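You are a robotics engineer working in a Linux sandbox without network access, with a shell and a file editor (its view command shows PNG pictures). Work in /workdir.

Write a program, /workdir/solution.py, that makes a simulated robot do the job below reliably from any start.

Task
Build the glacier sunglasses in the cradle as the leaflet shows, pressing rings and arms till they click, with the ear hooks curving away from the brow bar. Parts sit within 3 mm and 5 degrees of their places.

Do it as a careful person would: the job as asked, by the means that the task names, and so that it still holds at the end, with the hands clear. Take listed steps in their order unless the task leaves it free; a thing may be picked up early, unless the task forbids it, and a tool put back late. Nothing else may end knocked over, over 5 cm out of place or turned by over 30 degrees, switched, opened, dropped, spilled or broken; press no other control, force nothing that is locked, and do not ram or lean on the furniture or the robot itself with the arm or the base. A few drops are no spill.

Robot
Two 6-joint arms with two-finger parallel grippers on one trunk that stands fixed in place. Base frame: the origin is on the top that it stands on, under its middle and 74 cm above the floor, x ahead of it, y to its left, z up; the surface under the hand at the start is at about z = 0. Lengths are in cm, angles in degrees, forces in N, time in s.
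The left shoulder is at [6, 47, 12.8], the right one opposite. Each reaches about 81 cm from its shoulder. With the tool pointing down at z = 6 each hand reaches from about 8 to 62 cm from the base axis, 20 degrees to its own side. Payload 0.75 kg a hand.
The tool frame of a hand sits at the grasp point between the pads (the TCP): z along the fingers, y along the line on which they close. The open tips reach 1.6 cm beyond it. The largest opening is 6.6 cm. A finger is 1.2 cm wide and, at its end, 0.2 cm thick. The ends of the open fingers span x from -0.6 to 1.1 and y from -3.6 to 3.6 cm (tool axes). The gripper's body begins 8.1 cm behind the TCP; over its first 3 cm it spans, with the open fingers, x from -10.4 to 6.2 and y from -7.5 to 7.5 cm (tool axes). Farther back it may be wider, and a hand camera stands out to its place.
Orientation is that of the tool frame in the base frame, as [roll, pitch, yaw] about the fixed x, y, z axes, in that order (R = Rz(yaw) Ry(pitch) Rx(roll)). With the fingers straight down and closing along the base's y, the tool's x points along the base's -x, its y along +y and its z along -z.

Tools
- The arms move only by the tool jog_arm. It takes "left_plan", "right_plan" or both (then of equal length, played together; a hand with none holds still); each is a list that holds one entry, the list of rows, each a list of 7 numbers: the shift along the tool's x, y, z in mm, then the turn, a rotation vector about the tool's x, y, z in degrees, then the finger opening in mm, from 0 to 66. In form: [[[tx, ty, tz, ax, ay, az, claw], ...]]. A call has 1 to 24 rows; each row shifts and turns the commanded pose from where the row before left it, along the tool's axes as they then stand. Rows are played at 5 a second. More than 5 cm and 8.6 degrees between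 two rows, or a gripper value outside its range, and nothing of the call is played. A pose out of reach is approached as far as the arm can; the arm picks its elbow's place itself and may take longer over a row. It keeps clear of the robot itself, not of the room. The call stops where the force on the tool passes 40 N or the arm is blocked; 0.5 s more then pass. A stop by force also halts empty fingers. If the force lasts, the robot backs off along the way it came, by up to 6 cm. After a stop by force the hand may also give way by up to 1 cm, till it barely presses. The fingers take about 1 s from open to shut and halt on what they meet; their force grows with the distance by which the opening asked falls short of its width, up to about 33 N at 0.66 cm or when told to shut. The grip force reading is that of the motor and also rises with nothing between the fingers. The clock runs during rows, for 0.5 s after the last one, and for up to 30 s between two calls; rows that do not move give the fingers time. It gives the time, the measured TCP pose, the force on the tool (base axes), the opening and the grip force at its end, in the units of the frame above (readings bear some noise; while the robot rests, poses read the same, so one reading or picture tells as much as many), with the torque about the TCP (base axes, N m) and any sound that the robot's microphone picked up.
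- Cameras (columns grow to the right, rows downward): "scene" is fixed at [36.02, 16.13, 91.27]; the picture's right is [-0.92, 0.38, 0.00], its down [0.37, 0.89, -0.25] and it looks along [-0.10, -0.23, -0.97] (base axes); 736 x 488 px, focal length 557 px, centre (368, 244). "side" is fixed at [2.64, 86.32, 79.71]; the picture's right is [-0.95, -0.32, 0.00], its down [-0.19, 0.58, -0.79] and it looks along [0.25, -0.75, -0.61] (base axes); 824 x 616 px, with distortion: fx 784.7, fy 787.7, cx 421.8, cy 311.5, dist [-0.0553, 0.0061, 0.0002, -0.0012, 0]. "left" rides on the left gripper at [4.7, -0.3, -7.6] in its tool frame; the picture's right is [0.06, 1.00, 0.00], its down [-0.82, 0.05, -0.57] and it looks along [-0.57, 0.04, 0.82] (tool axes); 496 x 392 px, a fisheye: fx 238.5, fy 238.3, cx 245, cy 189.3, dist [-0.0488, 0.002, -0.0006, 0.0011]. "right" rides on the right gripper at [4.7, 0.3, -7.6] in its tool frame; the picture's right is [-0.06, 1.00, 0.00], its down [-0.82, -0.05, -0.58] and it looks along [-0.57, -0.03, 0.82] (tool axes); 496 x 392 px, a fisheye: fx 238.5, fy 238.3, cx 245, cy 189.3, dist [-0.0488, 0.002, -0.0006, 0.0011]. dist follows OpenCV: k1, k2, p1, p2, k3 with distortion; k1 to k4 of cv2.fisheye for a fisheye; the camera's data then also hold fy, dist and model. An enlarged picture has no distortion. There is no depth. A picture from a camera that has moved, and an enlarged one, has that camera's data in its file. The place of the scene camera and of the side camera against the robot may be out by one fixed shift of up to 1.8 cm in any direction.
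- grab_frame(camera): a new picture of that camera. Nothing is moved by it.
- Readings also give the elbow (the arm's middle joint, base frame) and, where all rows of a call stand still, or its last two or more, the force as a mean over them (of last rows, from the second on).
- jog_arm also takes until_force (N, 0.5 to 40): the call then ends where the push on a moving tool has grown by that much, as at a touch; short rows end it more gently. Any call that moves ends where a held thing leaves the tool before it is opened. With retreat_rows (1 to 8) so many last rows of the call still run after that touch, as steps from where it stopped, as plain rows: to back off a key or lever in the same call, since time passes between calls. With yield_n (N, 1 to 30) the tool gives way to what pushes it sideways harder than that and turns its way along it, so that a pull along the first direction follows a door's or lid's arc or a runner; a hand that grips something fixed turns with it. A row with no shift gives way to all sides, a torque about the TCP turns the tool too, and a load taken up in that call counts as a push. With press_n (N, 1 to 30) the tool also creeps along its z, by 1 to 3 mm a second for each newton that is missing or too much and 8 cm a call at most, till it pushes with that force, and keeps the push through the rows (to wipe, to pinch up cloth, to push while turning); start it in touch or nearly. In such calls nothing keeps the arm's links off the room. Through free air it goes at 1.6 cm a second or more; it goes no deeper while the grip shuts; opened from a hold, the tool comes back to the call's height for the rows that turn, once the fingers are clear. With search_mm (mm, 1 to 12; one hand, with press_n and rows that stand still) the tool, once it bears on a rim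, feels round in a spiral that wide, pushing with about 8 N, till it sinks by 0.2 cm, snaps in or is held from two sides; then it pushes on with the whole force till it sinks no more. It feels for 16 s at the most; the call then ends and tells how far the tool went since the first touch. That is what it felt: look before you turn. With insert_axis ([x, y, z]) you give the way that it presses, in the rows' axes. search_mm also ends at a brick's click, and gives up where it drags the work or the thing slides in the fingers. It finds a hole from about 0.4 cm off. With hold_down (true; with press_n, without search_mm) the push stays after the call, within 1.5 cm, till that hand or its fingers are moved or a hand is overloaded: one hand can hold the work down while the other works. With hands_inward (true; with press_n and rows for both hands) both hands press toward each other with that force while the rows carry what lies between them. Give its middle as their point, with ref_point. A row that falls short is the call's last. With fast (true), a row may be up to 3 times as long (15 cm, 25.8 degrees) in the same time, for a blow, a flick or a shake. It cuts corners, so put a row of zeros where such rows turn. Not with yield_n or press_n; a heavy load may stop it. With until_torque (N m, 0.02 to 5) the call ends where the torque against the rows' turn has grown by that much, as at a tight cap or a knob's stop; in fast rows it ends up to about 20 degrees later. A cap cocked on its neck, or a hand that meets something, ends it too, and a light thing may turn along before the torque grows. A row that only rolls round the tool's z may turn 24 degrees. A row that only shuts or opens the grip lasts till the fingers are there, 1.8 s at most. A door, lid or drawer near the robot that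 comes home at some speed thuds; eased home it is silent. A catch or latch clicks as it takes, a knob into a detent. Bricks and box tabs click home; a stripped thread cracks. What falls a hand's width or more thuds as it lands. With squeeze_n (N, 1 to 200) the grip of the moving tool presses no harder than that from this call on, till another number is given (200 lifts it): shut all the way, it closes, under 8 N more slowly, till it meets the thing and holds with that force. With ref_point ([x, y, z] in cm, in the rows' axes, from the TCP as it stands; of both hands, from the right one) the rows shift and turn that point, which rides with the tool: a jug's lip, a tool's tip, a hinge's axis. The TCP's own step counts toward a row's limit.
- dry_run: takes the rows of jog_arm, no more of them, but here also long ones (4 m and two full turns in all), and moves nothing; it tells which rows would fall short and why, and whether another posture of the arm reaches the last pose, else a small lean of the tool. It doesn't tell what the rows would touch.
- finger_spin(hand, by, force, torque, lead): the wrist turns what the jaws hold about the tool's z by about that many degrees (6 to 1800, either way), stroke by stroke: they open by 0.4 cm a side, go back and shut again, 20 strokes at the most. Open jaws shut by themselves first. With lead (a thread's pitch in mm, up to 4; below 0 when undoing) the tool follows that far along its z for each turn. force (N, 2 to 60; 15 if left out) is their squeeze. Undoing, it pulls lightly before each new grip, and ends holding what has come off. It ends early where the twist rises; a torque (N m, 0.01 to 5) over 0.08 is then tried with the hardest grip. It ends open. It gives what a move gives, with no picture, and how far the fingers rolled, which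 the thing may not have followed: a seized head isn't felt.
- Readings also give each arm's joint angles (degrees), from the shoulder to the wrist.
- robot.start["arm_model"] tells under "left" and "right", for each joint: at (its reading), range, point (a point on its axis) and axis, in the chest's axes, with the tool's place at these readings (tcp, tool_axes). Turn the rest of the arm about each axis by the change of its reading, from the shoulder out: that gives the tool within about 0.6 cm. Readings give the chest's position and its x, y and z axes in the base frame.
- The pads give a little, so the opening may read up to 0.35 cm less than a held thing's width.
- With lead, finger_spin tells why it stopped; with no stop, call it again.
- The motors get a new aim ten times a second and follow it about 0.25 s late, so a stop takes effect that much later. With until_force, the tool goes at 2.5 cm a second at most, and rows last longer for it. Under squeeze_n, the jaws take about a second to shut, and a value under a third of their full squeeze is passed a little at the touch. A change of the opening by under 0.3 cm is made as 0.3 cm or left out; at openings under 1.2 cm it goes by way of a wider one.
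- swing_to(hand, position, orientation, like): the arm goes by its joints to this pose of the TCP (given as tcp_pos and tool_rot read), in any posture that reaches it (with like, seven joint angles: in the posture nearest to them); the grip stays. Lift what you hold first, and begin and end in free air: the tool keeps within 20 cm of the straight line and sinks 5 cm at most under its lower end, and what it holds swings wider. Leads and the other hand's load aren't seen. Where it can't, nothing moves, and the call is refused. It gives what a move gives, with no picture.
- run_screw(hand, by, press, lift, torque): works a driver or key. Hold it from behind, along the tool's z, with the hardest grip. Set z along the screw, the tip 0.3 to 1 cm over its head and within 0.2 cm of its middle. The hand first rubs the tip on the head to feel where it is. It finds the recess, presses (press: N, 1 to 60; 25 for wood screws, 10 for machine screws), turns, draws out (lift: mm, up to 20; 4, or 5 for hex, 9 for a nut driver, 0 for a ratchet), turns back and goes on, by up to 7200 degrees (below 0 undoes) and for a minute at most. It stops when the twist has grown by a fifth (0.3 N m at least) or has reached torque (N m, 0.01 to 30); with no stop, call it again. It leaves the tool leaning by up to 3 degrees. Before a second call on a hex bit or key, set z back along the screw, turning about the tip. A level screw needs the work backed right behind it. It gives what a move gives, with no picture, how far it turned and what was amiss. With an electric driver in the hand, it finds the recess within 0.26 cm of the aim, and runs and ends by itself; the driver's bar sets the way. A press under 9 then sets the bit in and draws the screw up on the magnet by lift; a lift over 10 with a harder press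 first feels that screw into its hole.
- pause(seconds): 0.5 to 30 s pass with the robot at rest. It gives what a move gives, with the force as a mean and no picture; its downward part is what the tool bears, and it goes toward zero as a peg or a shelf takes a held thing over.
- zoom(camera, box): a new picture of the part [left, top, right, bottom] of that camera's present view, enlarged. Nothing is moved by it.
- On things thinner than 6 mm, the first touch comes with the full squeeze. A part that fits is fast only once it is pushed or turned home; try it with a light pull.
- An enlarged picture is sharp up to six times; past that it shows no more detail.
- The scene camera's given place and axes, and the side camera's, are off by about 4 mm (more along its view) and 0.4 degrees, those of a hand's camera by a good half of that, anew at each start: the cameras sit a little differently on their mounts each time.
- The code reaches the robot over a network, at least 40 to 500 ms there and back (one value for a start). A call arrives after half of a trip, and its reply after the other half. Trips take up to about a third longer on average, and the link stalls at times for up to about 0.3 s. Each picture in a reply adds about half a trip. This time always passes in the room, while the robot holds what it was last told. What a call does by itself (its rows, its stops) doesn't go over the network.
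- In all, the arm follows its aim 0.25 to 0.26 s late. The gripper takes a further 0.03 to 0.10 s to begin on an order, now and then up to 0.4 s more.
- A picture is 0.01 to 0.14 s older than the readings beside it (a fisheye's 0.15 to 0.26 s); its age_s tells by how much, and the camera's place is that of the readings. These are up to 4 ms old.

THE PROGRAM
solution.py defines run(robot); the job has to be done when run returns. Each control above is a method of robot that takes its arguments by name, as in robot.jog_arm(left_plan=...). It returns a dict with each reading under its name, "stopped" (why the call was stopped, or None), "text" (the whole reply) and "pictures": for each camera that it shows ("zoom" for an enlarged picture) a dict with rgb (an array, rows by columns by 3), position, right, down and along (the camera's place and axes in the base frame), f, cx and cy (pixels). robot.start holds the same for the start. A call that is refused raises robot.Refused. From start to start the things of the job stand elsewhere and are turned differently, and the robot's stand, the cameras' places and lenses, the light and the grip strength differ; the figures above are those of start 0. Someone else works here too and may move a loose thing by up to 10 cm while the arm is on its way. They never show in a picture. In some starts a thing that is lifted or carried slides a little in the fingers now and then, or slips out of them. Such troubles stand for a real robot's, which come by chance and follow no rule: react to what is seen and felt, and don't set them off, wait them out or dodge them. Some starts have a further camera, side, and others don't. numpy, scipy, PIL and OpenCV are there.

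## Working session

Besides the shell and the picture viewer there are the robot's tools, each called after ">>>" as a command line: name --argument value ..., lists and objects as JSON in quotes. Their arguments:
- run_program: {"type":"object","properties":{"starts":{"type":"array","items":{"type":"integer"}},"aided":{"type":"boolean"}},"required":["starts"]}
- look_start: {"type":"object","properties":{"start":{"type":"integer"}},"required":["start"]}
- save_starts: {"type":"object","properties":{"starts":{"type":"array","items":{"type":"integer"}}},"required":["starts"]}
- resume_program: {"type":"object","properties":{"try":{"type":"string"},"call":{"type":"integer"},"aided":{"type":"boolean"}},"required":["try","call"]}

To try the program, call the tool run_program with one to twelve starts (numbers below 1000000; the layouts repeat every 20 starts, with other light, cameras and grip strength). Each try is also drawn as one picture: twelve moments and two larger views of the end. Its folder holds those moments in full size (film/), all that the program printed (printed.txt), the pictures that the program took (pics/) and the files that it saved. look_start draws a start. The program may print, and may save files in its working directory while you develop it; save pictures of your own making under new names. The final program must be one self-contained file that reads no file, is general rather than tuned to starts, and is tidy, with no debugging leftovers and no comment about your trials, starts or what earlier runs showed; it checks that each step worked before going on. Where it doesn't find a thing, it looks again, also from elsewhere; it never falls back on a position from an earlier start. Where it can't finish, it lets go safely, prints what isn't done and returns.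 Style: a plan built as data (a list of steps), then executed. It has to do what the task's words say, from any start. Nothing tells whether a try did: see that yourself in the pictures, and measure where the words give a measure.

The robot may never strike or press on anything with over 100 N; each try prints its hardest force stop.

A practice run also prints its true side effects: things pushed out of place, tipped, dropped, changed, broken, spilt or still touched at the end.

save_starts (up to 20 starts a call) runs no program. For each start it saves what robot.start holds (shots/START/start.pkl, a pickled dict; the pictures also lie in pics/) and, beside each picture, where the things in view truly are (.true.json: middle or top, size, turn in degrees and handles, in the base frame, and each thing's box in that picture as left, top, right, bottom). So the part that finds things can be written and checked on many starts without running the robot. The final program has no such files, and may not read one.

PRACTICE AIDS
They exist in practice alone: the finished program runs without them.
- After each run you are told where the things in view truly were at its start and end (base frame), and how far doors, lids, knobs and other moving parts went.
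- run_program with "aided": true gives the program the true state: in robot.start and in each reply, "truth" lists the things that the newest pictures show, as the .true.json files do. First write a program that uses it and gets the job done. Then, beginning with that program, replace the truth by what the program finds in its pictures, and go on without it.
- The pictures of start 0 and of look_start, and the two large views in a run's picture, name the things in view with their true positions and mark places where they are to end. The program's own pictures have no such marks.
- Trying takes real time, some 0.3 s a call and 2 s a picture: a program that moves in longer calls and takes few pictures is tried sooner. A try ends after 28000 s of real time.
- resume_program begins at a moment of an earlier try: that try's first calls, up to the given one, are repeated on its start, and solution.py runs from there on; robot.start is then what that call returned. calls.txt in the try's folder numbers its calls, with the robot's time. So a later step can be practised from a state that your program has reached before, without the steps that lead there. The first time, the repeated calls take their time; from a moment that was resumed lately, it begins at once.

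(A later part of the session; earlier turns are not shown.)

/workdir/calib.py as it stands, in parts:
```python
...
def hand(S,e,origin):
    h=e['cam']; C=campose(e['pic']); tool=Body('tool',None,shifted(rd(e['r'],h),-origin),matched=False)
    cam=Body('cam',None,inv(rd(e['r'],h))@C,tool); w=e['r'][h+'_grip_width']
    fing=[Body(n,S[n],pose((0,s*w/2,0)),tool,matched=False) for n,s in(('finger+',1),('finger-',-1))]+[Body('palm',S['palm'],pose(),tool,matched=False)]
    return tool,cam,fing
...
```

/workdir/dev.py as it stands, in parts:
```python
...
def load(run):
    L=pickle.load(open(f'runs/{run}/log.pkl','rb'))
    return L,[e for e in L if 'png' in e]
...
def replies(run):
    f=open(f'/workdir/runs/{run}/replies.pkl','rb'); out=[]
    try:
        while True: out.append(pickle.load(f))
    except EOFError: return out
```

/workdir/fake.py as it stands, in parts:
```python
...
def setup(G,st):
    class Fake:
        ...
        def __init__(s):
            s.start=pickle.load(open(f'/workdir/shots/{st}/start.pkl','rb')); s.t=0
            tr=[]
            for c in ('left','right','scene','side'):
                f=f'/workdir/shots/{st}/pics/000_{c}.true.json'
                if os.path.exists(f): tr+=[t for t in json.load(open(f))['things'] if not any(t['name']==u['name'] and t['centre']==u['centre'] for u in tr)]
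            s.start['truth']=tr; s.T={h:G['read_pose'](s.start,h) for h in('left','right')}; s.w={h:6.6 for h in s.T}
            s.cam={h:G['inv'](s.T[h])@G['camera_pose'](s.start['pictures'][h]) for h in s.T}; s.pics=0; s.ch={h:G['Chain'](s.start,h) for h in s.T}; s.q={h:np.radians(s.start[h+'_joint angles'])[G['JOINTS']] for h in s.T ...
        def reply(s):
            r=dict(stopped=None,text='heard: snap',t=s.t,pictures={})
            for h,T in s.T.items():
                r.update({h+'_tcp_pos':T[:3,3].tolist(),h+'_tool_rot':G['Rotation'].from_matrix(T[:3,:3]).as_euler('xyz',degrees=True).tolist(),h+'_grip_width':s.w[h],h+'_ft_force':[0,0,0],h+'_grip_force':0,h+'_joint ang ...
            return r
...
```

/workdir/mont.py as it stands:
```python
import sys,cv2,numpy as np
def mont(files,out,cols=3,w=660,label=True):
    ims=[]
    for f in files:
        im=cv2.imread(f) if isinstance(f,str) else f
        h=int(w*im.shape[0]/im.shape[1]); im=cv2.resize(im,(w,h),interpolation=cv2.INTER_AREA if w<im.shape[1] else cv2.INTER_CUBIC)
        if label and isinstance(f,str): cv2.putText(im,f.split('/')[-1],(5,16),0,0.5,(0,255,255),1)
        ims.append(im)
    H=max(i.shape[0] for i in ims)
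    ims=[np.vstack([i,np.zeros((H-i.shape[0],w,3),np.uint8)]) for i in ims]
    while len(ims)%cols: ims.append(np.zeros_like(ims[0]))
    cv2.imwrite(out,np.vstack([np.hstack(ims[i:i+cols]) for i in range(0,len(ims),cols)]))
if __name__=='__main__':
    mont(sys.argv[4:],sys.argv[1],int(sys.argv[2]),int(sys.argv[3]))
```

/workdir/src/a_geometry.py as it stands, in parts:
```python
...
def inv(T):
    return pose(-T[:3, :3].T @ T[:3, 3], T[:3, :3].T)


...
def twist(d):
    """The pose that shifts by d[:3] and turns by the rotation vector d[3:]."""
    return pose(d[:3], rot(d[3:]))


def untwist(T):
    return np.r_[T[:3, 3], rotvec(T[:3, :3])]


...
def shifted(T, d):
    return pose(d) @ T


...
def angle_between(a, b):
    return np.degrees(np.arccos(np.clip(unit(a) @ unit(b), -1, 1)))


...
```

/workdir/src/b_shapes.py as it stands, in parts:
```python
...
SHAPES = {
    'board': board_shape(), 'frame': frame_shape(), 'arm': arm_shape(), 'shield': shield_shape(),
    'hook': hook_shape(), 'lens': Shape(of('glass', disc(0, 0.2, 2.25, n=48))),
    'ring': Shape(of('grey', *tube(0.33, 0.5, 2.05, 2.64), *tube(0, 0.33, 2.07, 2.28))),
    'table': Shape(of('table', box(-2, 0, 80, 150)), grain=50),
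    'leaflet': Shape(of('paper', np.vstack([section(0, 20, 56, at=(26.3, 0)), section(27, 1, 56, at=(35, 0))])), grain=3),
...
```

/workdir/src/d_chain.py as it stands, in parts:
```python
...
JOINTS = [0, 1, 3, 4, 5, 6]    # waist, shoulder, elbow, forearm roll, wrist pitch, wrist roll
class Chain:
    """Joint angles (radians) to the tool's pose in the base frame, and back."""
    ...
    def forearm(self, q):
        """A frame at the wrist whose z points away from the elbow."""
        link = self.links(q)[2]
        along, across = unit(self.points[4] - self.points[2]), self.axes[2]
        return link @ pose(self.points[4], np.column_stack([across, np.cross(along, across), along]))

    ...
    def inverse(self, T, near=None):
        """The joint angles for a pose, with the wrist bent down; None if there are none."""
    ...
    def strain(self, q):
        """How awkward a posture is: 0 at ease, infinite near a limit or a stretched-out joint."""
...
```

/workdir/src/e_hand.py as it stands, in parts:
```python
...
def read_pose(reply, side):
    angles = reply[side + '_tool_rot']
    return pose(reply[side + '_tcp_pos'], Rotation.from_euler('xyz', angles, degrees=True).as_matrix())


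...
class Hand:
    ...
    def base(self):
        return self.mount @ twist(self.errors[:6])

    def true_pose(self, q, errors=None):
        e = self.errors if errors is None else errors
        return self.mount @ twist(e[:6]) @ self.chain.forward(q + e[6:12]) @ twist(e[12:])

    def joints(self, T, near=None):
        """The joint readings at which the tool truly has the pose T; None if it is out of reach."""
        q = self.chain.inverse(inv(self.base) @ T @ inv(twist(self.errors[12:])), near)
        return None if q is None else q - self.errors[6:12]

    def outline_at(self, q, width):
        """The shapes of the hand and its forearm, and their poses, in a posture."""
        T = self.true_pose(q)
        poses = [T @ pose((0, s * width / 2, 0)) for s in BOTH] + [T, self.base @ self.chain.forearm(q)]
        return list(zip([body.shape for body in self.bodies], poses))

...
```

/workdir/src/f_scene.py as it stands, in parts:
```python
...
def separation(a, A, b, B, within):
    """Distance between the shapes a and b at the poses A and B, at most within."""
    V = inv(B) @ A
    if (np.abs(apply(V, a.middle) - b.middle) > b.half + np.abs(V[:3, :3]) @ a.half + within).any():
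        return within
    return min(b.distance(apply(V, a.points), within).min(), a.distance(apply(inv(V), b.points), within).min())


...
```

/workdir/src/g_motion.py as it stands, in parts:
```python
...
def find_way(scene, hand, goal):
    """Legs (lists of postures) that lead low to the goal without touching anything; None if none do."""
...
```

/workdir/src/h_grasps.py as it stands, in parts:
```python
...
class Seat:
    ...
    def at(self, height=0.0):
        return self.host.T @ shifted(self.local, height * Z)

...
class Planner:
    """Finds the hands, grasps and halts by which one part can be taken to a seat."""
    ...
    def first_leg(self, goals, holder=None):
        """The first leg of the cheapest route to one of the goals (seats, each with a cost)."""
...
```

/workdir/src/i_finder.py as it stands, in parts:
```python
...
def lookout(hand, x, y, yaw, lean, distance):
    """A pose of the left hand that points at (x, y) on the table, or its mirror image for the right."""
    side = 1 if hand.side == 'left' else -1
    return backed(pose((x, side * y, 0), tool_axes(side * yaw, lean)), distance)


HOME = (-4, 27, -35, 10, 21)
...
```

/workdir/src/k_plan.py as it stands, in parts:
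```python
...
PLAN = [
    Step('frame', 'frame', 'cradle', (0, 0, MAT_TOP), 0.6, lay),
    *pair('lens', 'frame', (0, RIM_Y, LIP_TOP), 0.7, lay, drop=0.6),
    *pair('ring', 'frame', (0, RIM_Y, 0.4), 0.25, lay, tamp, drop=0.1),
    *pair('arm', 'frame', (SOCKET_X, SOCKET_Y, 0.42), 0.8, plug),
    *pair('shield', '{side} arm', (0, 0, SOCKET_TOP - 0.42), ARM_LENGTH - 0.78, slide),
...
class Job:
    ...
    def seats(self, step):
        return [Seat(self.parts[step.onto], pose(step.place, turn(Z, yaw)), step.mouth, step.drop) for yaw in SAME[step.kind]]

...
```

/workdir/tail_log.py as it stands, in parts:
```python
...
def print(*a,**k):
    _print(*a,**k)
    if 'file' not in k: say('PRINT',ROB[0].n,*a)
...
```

```bash
cd /workdir && cat dev.py && cat > an18.py <<'E'
from dev import *
import sys,glob
out=[]
for run in sys.argv[1:]:
  R=replies(run)
  for h in('left','right'):
    aim=read_pose(R[0],h); ch=Chain(R[0],h); q=np.radians(R[0][h+'_joint angles'])[JOINTS]; prev=aim
    for n,(name,kw,r) in enumerate(R[1:],1):
        if name!='jog_arm' or h+'_plan' not in kw: continue
        zs=[]
        for row in kw[h+'_plan'][0]:
            a=aim@twist(np.r_[np.array(row[:3])/10,np.radians(row[3:6])]); zs.append(a[2,3]-aim[2,3]); aim=a
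        T=read_pose(r,h); q=ch.inverse(T,np.radians(r[h+'_joint angles'])[JOINTS]); u=ch.inverse(aim,q)
        if u is not None and zs[-1]<-.03:
            kind='settle' if zs[-1]<-.1 and len(zs)>=12 else 'sink' if zs[-1]>-.085 else 'other'
            out.append((run,n,kind,r[h+'_ft_force'][2],np.degrees(u-q),T[2,3]-aim[2,3],T[2,3]-prev[2,3],sum(zs),angle_between(T[:3,2],-Z)))
        prev=T
        if r['stopped']: aim=T
for kind in('settle','sink'):
    o=[x for x in out if x[2]==kind]; F=np.array([x[3] for x in o]); L=np.array([x[4] for x in o])
    print(kind,len(o),'Fz pct',np.percentile(F,[0,1,10,50,90,97,99,100]).round(1))
    print(' lag min',L.min(0).round(2),'max',L.max(0).round(2),'\n p1',np.percentile(L,1,axis=0).round(2),'p99',np.percentile(L,99,axis=0).round(2))
for x in out:
    if x[2]=='sink' and x[3]>6 or x[2]=='settle' and x[3]>6.5: print(x[0],x[1],x[2],'Fz %.1f'%x[3],x[4].round(1),'lead %.2f moved %.2f of %.2f tilt %.0f'%x[5:])
E
python an18.py 014_start0 014_start3 014_start7 014_start10 | head -90
```

```text
import glob,os,pickle
exec(''.join(open(f).read()+'\n' for f in sorted(glob.glob('/workdir/src/[a-z]_*.py'))))
from mont import mont
def load(run):
    L=pickle.load(open(f'runs/{run}/log.pkl','rb'))
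    return L,[e for e in L if 'png' in e]
def img(e): return cv2.imdecode(e['png'],1)
def pic(e): return dict(e['pic'],rgb=img(e)[:,:,::-1])
def campose(p): return pose(p['position'],nearest_rotation(np.array([p['right'],p['down'],p['along']]).T))
def eul(r): return Rotation.from_euler('xyz',r,degrees=True).as_matrix()
def rd(r,h): return pose(r[h+'_tcp_pos'],eul(r[h+'_tool_rot']))
def overlay(shot,F=None,k=1,bodies=None):
    im=np.ascontiguousarray(shot.rgb[:,:,::-1]).astype(np.uint8)
    im=cv2.resize(im,None,fx=k,fy=k,interpolation=cv2.INTER_CUBIC) if k!=1 else im
    pt=lambda a:(int(((a[0]+.5)*k-.5)*16),int(((a[1]+.5)*k-.5)*16))
    if F:
        for s,b,sm,uv,miss,floor in F.detail:
            if s is shot:
                uv=shot.pixels(apply(b.T,sm['P']))
                for a,m,fl,n in zip(uv,miss,floor,sm['normal']):
                    cv2.circle(im,pt(a),20,(0,255,0) if abs(m)<2.5*fl else (255,0,255) if abs(m)<500 else (0,0,255),-1,cv2.LINE_AA,4)
    for b in bodies or []:
        V=inv(shot.camera.T)@b.T; e=b.shape.outline(inv(V)[:3,3])
        for i,j,_ in e:
            Q=apply(V,np.linspace(b.shape.corners[i],b.shape.corners[j],8))
            if (Q[:,2]>.3).all(): cv2.polylines(im,[np.clip([pt(a) for a in shot.project(Q)],-1e6,1e6).astype(np.int32)],False,(255,255,0),1,cv2.LINE_AA,4)
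    return im
np.set_printoptions(precision=3,suppress=True,linewidth=160)
def replies(run):
    f=open(f'/workdir/runs/{run}/replies.pkl','rb'); out=[]
    try:
        while True: out.append(pickle.load(f))
    except EOFError: return out
settle 405 Fz pct [-5.  -1.9  1.3  3.6  5.   5.7 12.1 17.3]
 lag min [-0.35 -2.43 -0.56 -0.6  -1.51 -0.73] max [0.37 1.33 2.22 1.7  0.24 0.82] 
 p1 [-0.28 -2.13 -0.26 -0.45 -1.34 -0.6 ] p99 [0.3  0.78 1.89 1.12 0.1  0.64]
sink 310 Fz pct [-4.1 -2.1  2.2  3.8  8.6 12.6 14.4 16.5]
 lag min [-0.26 -2.27 -0.58 -0.63 -1.22 -0.77] max [0.29 1.21 1.99 1.24 0.25 0.68] 
 p1 [-0.26 -1.78 -0.4  -0.38 -1.07 -0.7 ] p99 [0.17 0.98 1.45 0.75 0.15 0.62]
014_start0 158 sink Fz 7.1 [ 0.   0.5  0.8  0.  -0.9 -0.5] lead 0.80 moved 0.00 of -0.25 tilt 2
014_start0 224 sink Fz 8.1 [-0.   0.5  0.4 -0.1 -0.3  0.2] lead 0.65 moved -0.09 of -0.25 tilt 1
014_start0 225 sink Fz 12.6 [-0.1  0.7  0.6 -0.  -0.5  0.2] lead 0.88 moved -0.02 of -0.25 tilt 2
014_start0 226 sink Fz 14.3 [-0.1  0.8  0.9  0.  -0.8  0.2] lead 1.13 moved 0.00 of -0.25 tilt 2
014_start0 227 sink Fz 14.4 [-0.   1.1  0.8 -0.1 -0.7  0.2] lead 1.35 moved -0.08 of -0.30 tilt 2
014_start0 489 sink Fz 9.3 [-0.1  0.7  0.4 -0.2 -0.4  0.3] lead 0.82 moved -0.03 of -0.25 tilt 30
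014_start0 490 sink Fz 10.9 [-0.1  0.9  0.6 -0.1 -0.5  0.3] lead 1.05 moved -0.02 of -0.25 tilt 30
014_start0 329 sink Fz 8.1 [-0.1  0.5  0.7  0.2 -0.6 -0. ] lead 0.76 moved -0.08 of -0.25 tilt 19
014_start0 330 sink Fz 10.9 [-0.1  0.6  0.7  0.3 -0.5 -0.1] lead 0.93 moved -0.08 of -0.25 tilt 19
014_start0 393 sink Fz 6.9 [-0.1  0.9  0.4  0.4 -0.2 -0.7] lead 0.76 moved 0.00 of -0.24 tilt 40
014_start0 394 sink Fz 10.0 [-0.1  1.   0.5  0.1 -0.3 -0.7] lead 0.94 moved -0.06 of -0.24 tilt 40
014_start0 544 settle Fz 6.6 [ 0.  -1.6  0.9 -0.4 -0.5 -0.1] lead -0.88 moved 1.07 of 1.04 tilt 17
014_start0 552 settle Fz 6.6 [ 0.1 -1.   0.5 -0.  -0.2 -0.3] lead -0.65 moved -0.05 of -0.11 tilt 17
014_start0 749 sink Fz 11.5 [ 0.2  0.9  0.7  0.1 -0.3  0.2] lead 1.11 moved -0.30 of -0.78 tilt 27
014_start3 156 sink Fz 7.4 [ 0.   0.4  0.6  0.5 -0.4 -0.1] lead 0.62 moved -0.07 of -0.25 tilt 3
014_start3 227 sink Fz 6.8 [ 0.1  0.3  0.6  0.3 -0.5  0.1] lead 0.55 moved -0.16 of -0.25 tilt 1
014_start3 228 sink Fz 12.4 [ 0.1  0.5  0.8  0.2 -0.6  0.1] lead 0.76 moved -0.04 of -0.25 tilt 1
014_start3 229 sink Fz 14.3 [ 0.1  0.7  0.7  0.2 -0.5  0.1] lead 0.92 moved -0.09 of -0.25 tilt 1
014_start3 340 sink Fz 9.2 [-0.1 -0.   1.   0.4 -0.7  0.1] lead 0.56 moved -0.02 of -0.25 tilt 18
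014_start3 341 sink Fz 12.5 [-0.1  0.1  1.1  0.4 -0.7  0.3] lead 0.75 moved -0.11 of -0.30 tilt 18
014_start3 451 sink Fz 9.8 [ 0.   0.4  0.8  0.2 -0.6 -0.5] lead 0.65 moved -0.03 of -0.25 tilt 26
014_start3 452 sink Fz 12.9 [ 0.1  0.5  1.   0.1 -1.  -0.5] lead 0.90 moved -0.01 of -0.25 tilt 26
014_start3 480 sink Fz 7.7 [-0.1 -0.1  1.4  0.3 -1.   0. ] lead 0.62 moved -0.14 of -0.25 tilt 4
014_start3 481 sink Fz 11.3 [-0.1 -0.   1.5  0.3 -1.2  0. ] lead 0.75 moved -0.01 of -0.14 tilt 4
014_start3 482 sink Fz 11.4 [-0.1  0.2  1.4  0.3 -1.1  0. ] lead 0.88 moved 0.00 of -0.13 tilt 4
014_start3 599 sink Fz 6.7 [-0.2  0.5  0.7  0.2 -0.6  0. ] lead 0.85 moved -0.01 of -0.25 tilt 29
014_start3 600 sink Fz 10.2 [-0.2  0.7  0.8  0.5 -0.6  0.1] lead 1.08 moved -0.02 of -0.25 tilt 29
014_start3 813 sink Fz 6.4 [-0.1  0.6  0.  -0.1  0.2  0.3] lead 0.81 moved -0.10 of -0.25 tilt 48
014_start3 911 sink Fz 7.6 [-0.  -0.4  0.5  0.1 -0.3 -0.2] lead -0.14 moved 0.00 of -0.25 tilt 5
014_start3 912 sink Fz 9.2 [-0.1 -0.   0.2  0.1  0.  -0.2] lead 0.11 moved 0.00 of -0.25 tilt 6
014_start7 158 sink Fz 7.4 [ 0.1  0.3  0.6  0.  -0.4  0.2] lead 0.61 moved -0.26 of -0.25 tilt 1
014_start7 159 sink Fz 8.9 [ 0.1  0.5  0.8  0.  -0.8  0.2] lead 0.84 moved -0.02 of -0.25 tilt 1
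014_start7 232 sink Fz 8.6 [-0.2  0.5  0.5  0.5 -0.3 -0.1] lead 0.67 moved -0.10 of -0.25 tilt 2
014_start7 233 sink Fz 11.9 [-0.2  0.7  0.6  0.5 -0.4 -0.1] lead 0.90 moved -0.02 of -0.25 tilt 2
014_start7 234 sink Fz 12.7 [-0.2  0.9  0.5  0.4 -0.3 -0.1] lead 1.07 moved -0.08 of -0.25 tilt 2
014_start7 430 sink Fz 10.4 [ 0.   0.4  0.8  0.1 -0.6  0.3] lead 0.78 moved -0.07 of -0.25 tilt 2
014_start7 431 sink Fz 12.3 [ 0.1  0.7  0.9  0.  -0.7  0.3] lead 1.03 moved 0.00 of -0.25 tilt 2
014_start7 622 sink Fz 6.4 [ 0.1  0.6  0.4  0.1 -0.4  0.7] lead 0.88 moved 0.00 of -0.25 tilt 52
014_start7 311 sink Fz 6.8 [ 0.   0.5  0.8  0.1 -0.8 -0.2] lead 0.79 moved -0.02 of -0.25 tilt 13
014_start7 312 sink Fz 10.9 [-0.   0.5  1.   0.3 -0.9 -0.1] lead 0.93 moved -0.10 of -0.25 tilt 14
014_start7 313 sink Fz 13.9 [-0.   0.8  1.1  0.2 -1.   0.2] lead 1.18 moved 0.00 of -0.25 tilt 14
014_start7 491 sink Fz 7.6 [-0.1  0.1  1.1  0.1 -0.8  0.2] lead 0.64 moved -0.04 of -0.20 tilt 9
014_start7 492 sink Fz 8.8 [-0.1  0.2  1.3  0.1 -1.1  0.2] lead 0.80 moved 0.00 of -0.16 tilt 9
014_start10 327 sink Fz 8.0 [-0.1  0.6  0.6  0.4 -0.4  0.3] lead 0.80 moved -0.02 of -0.25 tilt 15
014_start10 328 sink Fz 10.9 [-0.1  0.8  0.7  0.5 -0.4  0.3] lead 1.08 moved -0.02 of -0.30 tilt 16
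014_start10 329 sink Fz 15.2 [-0.1  1.   0.8  0.6 -0.5  0.5] lead 1.28 moved -0.09 of -0.30 tilt 16
014_start10 403 sink Fz 6.4 [-0.   0.5  0.6  0.2 -0.6 -0. ] lead 0.74 moved -0.09 of -0.25 tilt 14
014_start10 404 sink Fz 11.3 [-0.1  0.7  0.6  0.4 -0.6  0. ] lead 0.95 moved -0.03 of -0.25 tilt 14
014_start10 405 sink Fz 15.5 [-0.1  1.   0.8  0.5 -0.7  0.2] lead 1.24 moved -0.01 of -0.30 tilt 14
014_start10 406 sink Fz 16.5 [-0.1  1.2  0.8  0.5 -0.7  0.4] lead 1.46 moved -0.08 of -0.30 tilt 14
014_start10 533 settle Fz 12.7 [-0.1  0.6  1.   1.1 -0.9  0.4] lead 1.34 moved -0.47 of -1.28 tilt 38
014_start10 534 settle Fz 17.2 [-0.1  1.3  1.3  1.5 -1.2  0.5] lead 2.14 moved -0.05 of -0.85 tilt 38
014_start10 550 settle Fz 10.6 [ 0.1  0.6  1.1  0.5 -1.   0.8] lead 1.27 moved -0.67 of -1.55 tilt 38
014_start10 551 settle Fz 17.3 [-0.1  1.2  1.3  1.5 -1.2  0.8] lead 2.13 moved -0.05 of -0.91 tilt 39
014_start10 563 settle Fz 12.2 [-0.1  0.7  0.7  1.1 -0.9  0.5] lead 1.31 moved -0.65 of -1.49 tilt 40
014_start10 564 settle Fz 16.6 [-0.   1.3  1.1  1.7 -1.1  0.5] lead 2.17 moved -0.02 of -0.88 tilt 39
```

```bash
cd /workdir && ls runs/014_start0/fits | tr '\n' ' ' | cut -c1-900; echo; ls runs/014_start0/pics | head -20 | tr '\n' ' '; cat fv.py; python fv.py 014_start0 4 400 199 220 239 454
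```

```text
0004_0.jpg 0004_1.jpg 0006_0.jpg 0008_0.jpg 0019_0.jpg 0030_0.jpg 0037_0.jpg 0037_1.jpg 0043_0.jpg 0046_0.jpg 0046_1.jpg 0051_0.jpg 0054_0.jpg 0054_1.jpg 0061_0.jpg 0061_1.jpg 0067_0.jpg 0070_0.jpg 0070_1.jpg 0074_0.jpg 0077_0.jpg 0077_1.jpg 0085_0.jpg 0085_1.jpg 0091_0.jpg 0094_0.jpg 0094_1.jpg 0098_0.jpg 0101_0.jpg 0101_1.jpg 0108_0.jpg 0108_1.jpg 0114_0.jpg 0114_1.jpg 0128_0.jpg 0128_1.jpg 0134_0.jpg 0134_1.jpg 0143_0.jpg 0143_1.jpg 0143_2.jpg 0143_3.jpg 0153_0.jpg 0153_1.jpg 0153_2.jpg 0153_3.jpg 0170_0.jpg 0170_1.jpg 0170_2.jpg 0170_3.jpg 0181_0.jpg 0181_1.jpg 0186_0.jpg 0186_1.jpg 0199_0.jpg 0199_1.jpg 0203_0.jpg 0203_1.jpg 0213_0.jpg 0213_1.jpg 0213_2.jpg 0213_3.jpg 0220_0.jpg 0220_1.jpg 0220_2.jpg 0220_3.jpg 0239_0.jpg 0239_1.jpg 0239_2.jpg 0239_3.jpg 0252_0.jpg 0252_1.jpg 0258_0.jpg 0261_0.jpg 0261_1.jpg 0265_0.jpg 0268_0.jpg 0268_1.jpg 0274_0.jpg 0274_1.jpg 0280_0.jpg 0280_1.jp

000_left.json 000_left.png 000_right.json 000_right.png 000_scene.json 000_scene.png 000_side.json 000_side.png 001_scene.json 001_scene.png 003_left.json 003_left.png 004_right.json 004_right.png 006_left.json 006_left.png 008_right.json 008_right.png 014_zoom.json 014_zoom.png import sys,glob
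from mont import mont
run=sys.argv[1]; cols=int(sys.argv[2]); w=int(sys.argv[3]); fs=[]
for a in sys.argv[4:]:
    n,_,k=a.partition('_'); fs+=sorted(glob.glob(f'runs/{run}/fits/{int(n):04d}_{k or "*"}.jpg'))
mont(fs,'pics/m1.png',cols,w)
```

View /workdir/pics/m1.png

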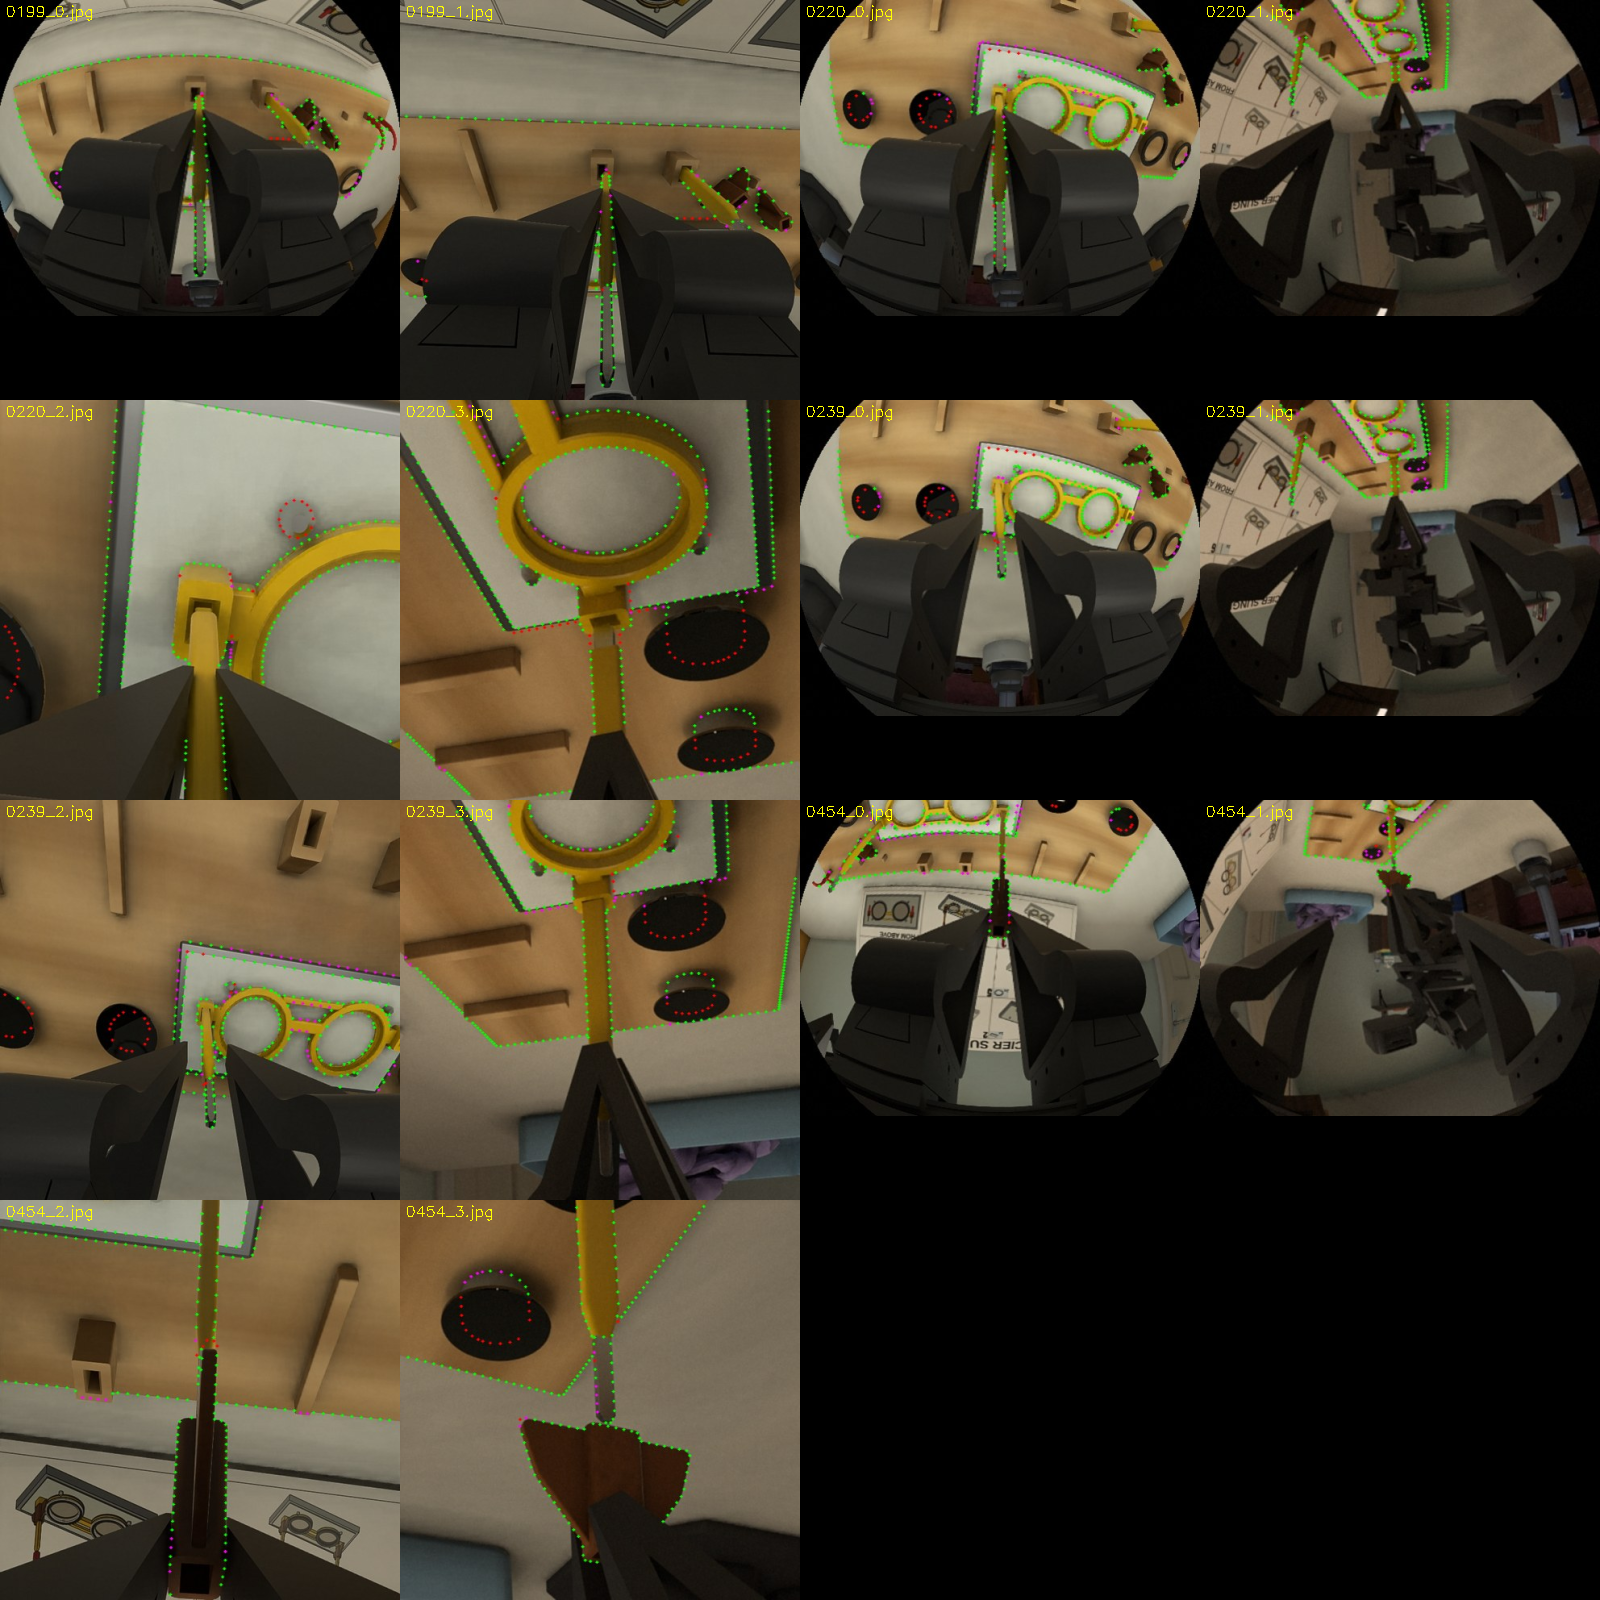

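```bash
cd /workdir && cat >> dev.py <<'E'
class Replay: pass
def state(path):
    u=type('U',(pickle.Unpickler,),dict(persistent_load=lambda s,i:SHAPES[i[1]] if i[0]=='shape' else None if i[0]=='robot' else globals()[i[1]]))
    return u(open('/workdir/runs/'+path,'rb')).load()
def tw(T):
    d=untwist(T); return '[%.2f %.2f %.2f | %.1f %.1f %.1f]'%(*d[:3],*np.degrees(d[3:]))
def nearest(scene,hand,q,width=None):
    out=[]
    ol=hand.outline_at(q,hand.width if width is None else width); nm=['f+','f-','palm','fore']
    if hand.held: ol.append((hand.held.shape,hand.true_pose(q)@hand.held.local)); nm.append('held')
    for b in scene.fixtures+scene.parts+hand.partner.bodies:
        if b is hand.held: continue
        for n,(s,T) in zip(nm,ol): out.append((round(separation(s,T,b.shape,b.T,5),2),n,b.name))
    return sorted(out)[:3]
E
cat > an19.py <<'E'
from dev import *
import time
job,k=state('014_start0/state_239.pkl'); sc=job.scene; h=sc.hands[0]
print(tw(h.tool.T),h.width,nearest(sc,h,h.q))
for up in (1,2,3,4,5,6,8):
    q=h.joints(shifted(h.tool.T,up*Z),h.q); print(up,nearest(sc,h,q))
job,k=state('014_start7/state_443.pkl'); sc=job.scene; h=sc.hands[0]
print(tw(h.tool.T),h.width,nearest(sc,h,h.q))
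for up in (1,2,3,4,5,6,8,10):
    q=h.joints(shifted(h.tool.T,up*Z),h.q); print(up,nearest(sc,h,q))
job,k=state('014_start0/state_342.pkl'); sc=job.scene; step=PLAN[7]
part=[p for p in sc.parts if p.name=='shield' and p.T[1,3]>-10][0]
leg=Planner(sc,part).first_leg(dict.fromkeys(job.seats(step),0.)); h=leg.hand; print(leg.cost,h.side)
def place(h,T): h.q=h.joints(T); h.tool.local=h.true_pose(h.q); h.forearm.local=h.base@h.chain.forearm(h.q)
place(h.partner,lookout(h.partner,*HOME)); place(h,shifted(part.T@leg.grasp.pose,2.5*Z)); h.width=.87
part.local=inv(leg.grasp.pose); part.parent=h.tool; h.held=part
g=h.joints(leg.end.at(leg.end.mouth+2.5)@leg.grasp.pose)
print(nearest(sc,h,h.q),nearest(sc,h,g),np.degrees(h.q),np.degrees(g),h.chain.strain(g))
t=time.time(); print(find_way(sc,h,g) is None,time.time()-t)
E
python an19.py
```

```text
[0.51 6.96 11.30 | 179.1 6.6 2.2] 1.72 [(np.float64(0.63), 'f+', 'arm'), (np.float64(0.65), 'f-', 'arm'), (np.float64(4.25), 'palm', 'arm')]
1 [(np.float64(0.63), 'f+', 'arm'), (np.float64(0.64), 'f-', 'arm'), (5, 'f+', 'arm')]
2 [(np.float64(0.64), 'f+', 'arm'), (np.float64(0.64), 'f-', 'arm'), (5, 'f+', 'arm')]
3 [(np.float64(0.72), 'f+', 'arm'), (np.float64(0.72), 'f-', 'arm'), (5, 'f+', 'arm')]
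4 [(np.float64(0.74), 'f-', 'arm'), (np.float64(0.8), 'f+', 'arm'), (5, 'f+', 'arm')]
5 [(np.float64(0.74), 'f-', 'arm'), (np.float64(0.79), 'f+', 'arm'), (5, 'f+', 'arm')]
6 [(np.float64(1.15), 'f+', 'arm'), (np.float64(1.15), 'f-', 'arm'), (5, 'f+', 'arm')]
8 [(np.float64(3.13), 'f-', 'arm'), (np.float64(3.15), 'f+', 'arm'), (5, 'f+', 'arm')]
[0.71 7.07 10.46 | 3.3 -179.7 0.8] 2.26 [(np.float64(0.82), 'f-', 'arm'), (np.float64(1.04), 'f+', 'arm'), (np.float64(1.75), 'f+', 'shield')]
1 [(np.float64(0.82), 'f-', 'arm'), (np.float64(1.04), 'f+', 'arm'), (np.float64(2.75), 'f+', 'shield')]
2 [(np.float64(0.82), 'f-', 'arm'), (np.float64(1.04), 'f+', 'arm'), (np.float64(3.75), 'f+', 'shield')]
3 [(np.float64(0.83), 'f-', 'arm'), (np.float64(1.03), 'f+', 'arm'), (np.float64(4.75), 'f+', 'shield')]
4 [(np.float64(0.87), 'f-', 'arm'), (np.float64(1.03), 'f+', 'arm'), (5, 'f+', 'arm')]
5 [(np.float64(0.96), 'f-', 'arm'), (np.float64(1.13), 'f+', 'arm'), (5, 'f+', 'arm')]
6 [(np.float64(0.97), 'f-', 'arm'), (np.float64(1.13), 'f+', 'arm'), (5, 'f+', 'arm')]
8 [(np.float64(2.1), 'f+', 'arm'), (np.float64(2.12), 'f-', 'arm'), (5, 'f+', 'arm')]
10 [(np.float64(4.1), 'f+', 'arm'), (np.float64(4.12), 'f-', 'arm'), (5, 'f+', 'arm')]
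2.463554865850012 right
[(np.float64(1.04), 'held', 'board'), (np.float64(2.45), 'held', 'shield'), (np.float64(2.7), 'f+', 'board')] [(np.float64(2.5), 'held', 'arm'), (np.float64(3.12), 'f+', 'arm'), (np.float64(3.12), 'f-', 'arm')] [  35.801   48.226   54.918   33.582   91.487 -110.962] [ 76.382  47.805  28.678 -42.113  89.354  70.721] 0.9353413532822478
False 0.09364795684814453
```

```bash
cd /workdir && python - <<'E'
from dev import *
for s in (3,0,7,10):
    R=replies(f'014_start{s}')
    print(s,[(n,re.findall(r'heard: [^\n]*',r['text'])) for n,(name,kw,r) in enumerate(R[1:],1) if 'heard' in r['text']])
R=replies('014_start3'); print(R[813][2]['text'][:900]); print([t for t in R[922][2]['truth'] if 'hook' in t['name']])
E
python fv.py 014_start3 4 400 802 824 901 922
```

```text
3 [(229, ['heard: snap']), (341, ['heard: snap'])]
0 [(227, ['heard: snap']), (330, ['heard: snap'])]
7 [(234, ['heard: snap']), (312, ['heard: snap'])]
10 [(329, ['heard: snap']), (406, ['heard: snap'])]
t: 1655.0
left_tcp_pos: [39.61, 16.78, 21.62]
left_tool_rot: [-177.4, 48.4, 42.3]
left_ft_force: [0.3, 0.5, 1.2]
left_moment: [-0.01, 0.02, -0.04]
left_grip_width: 6.55
left_grip_force: 0.1
left_joint angles: [24.8, 29.2, 0.0, 63.1, 44.7, 107.8, -107.7]
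left_elbow: [24.02, 38.71, 36.09]
right_tcp_pos: [33.02, 11.9, 15.91]
right_tool_rot: [-178.1, 48.3, -91.1]
right_ft_force: [2.2, 3.6, 6.4]
right_moment: [-0.3, 0.09, 0.14]
right_grip_width: 0.84
right_grip_force: 18.2
right_joint angles: [59.4, 33.8, 0.0, 66.2, 32.1, 39.6, -46.2]
right_elbow: [16.98, -28.39, 34.4]
right joints allow a turn about the tool's z of: [220.0, -130.0]
chest position: [0.02, -0.01, 12.8]
chest axes: [[1.0, 0.0, 0.0], [0.0, 1.0, 0.0], [0.0, 0.0, 1.0]]
[{'name': 'ear hook', 'centre': [32.8, -2.4, 14.8], 'size': [0.7, 2.7, 4.5], 'yaw': -86.0, 'tilt': 4, 'foot_top_z': [12.5, 17.2]}, {'name': 'ear hook', 'centre': [32.4, 11.7, 14.8], 'size': [0.7, 2.7, 4.5], 'yaw': -88.0, 'tilt': 3, 'foot_top_z': [12.5, 17.1]}]
```

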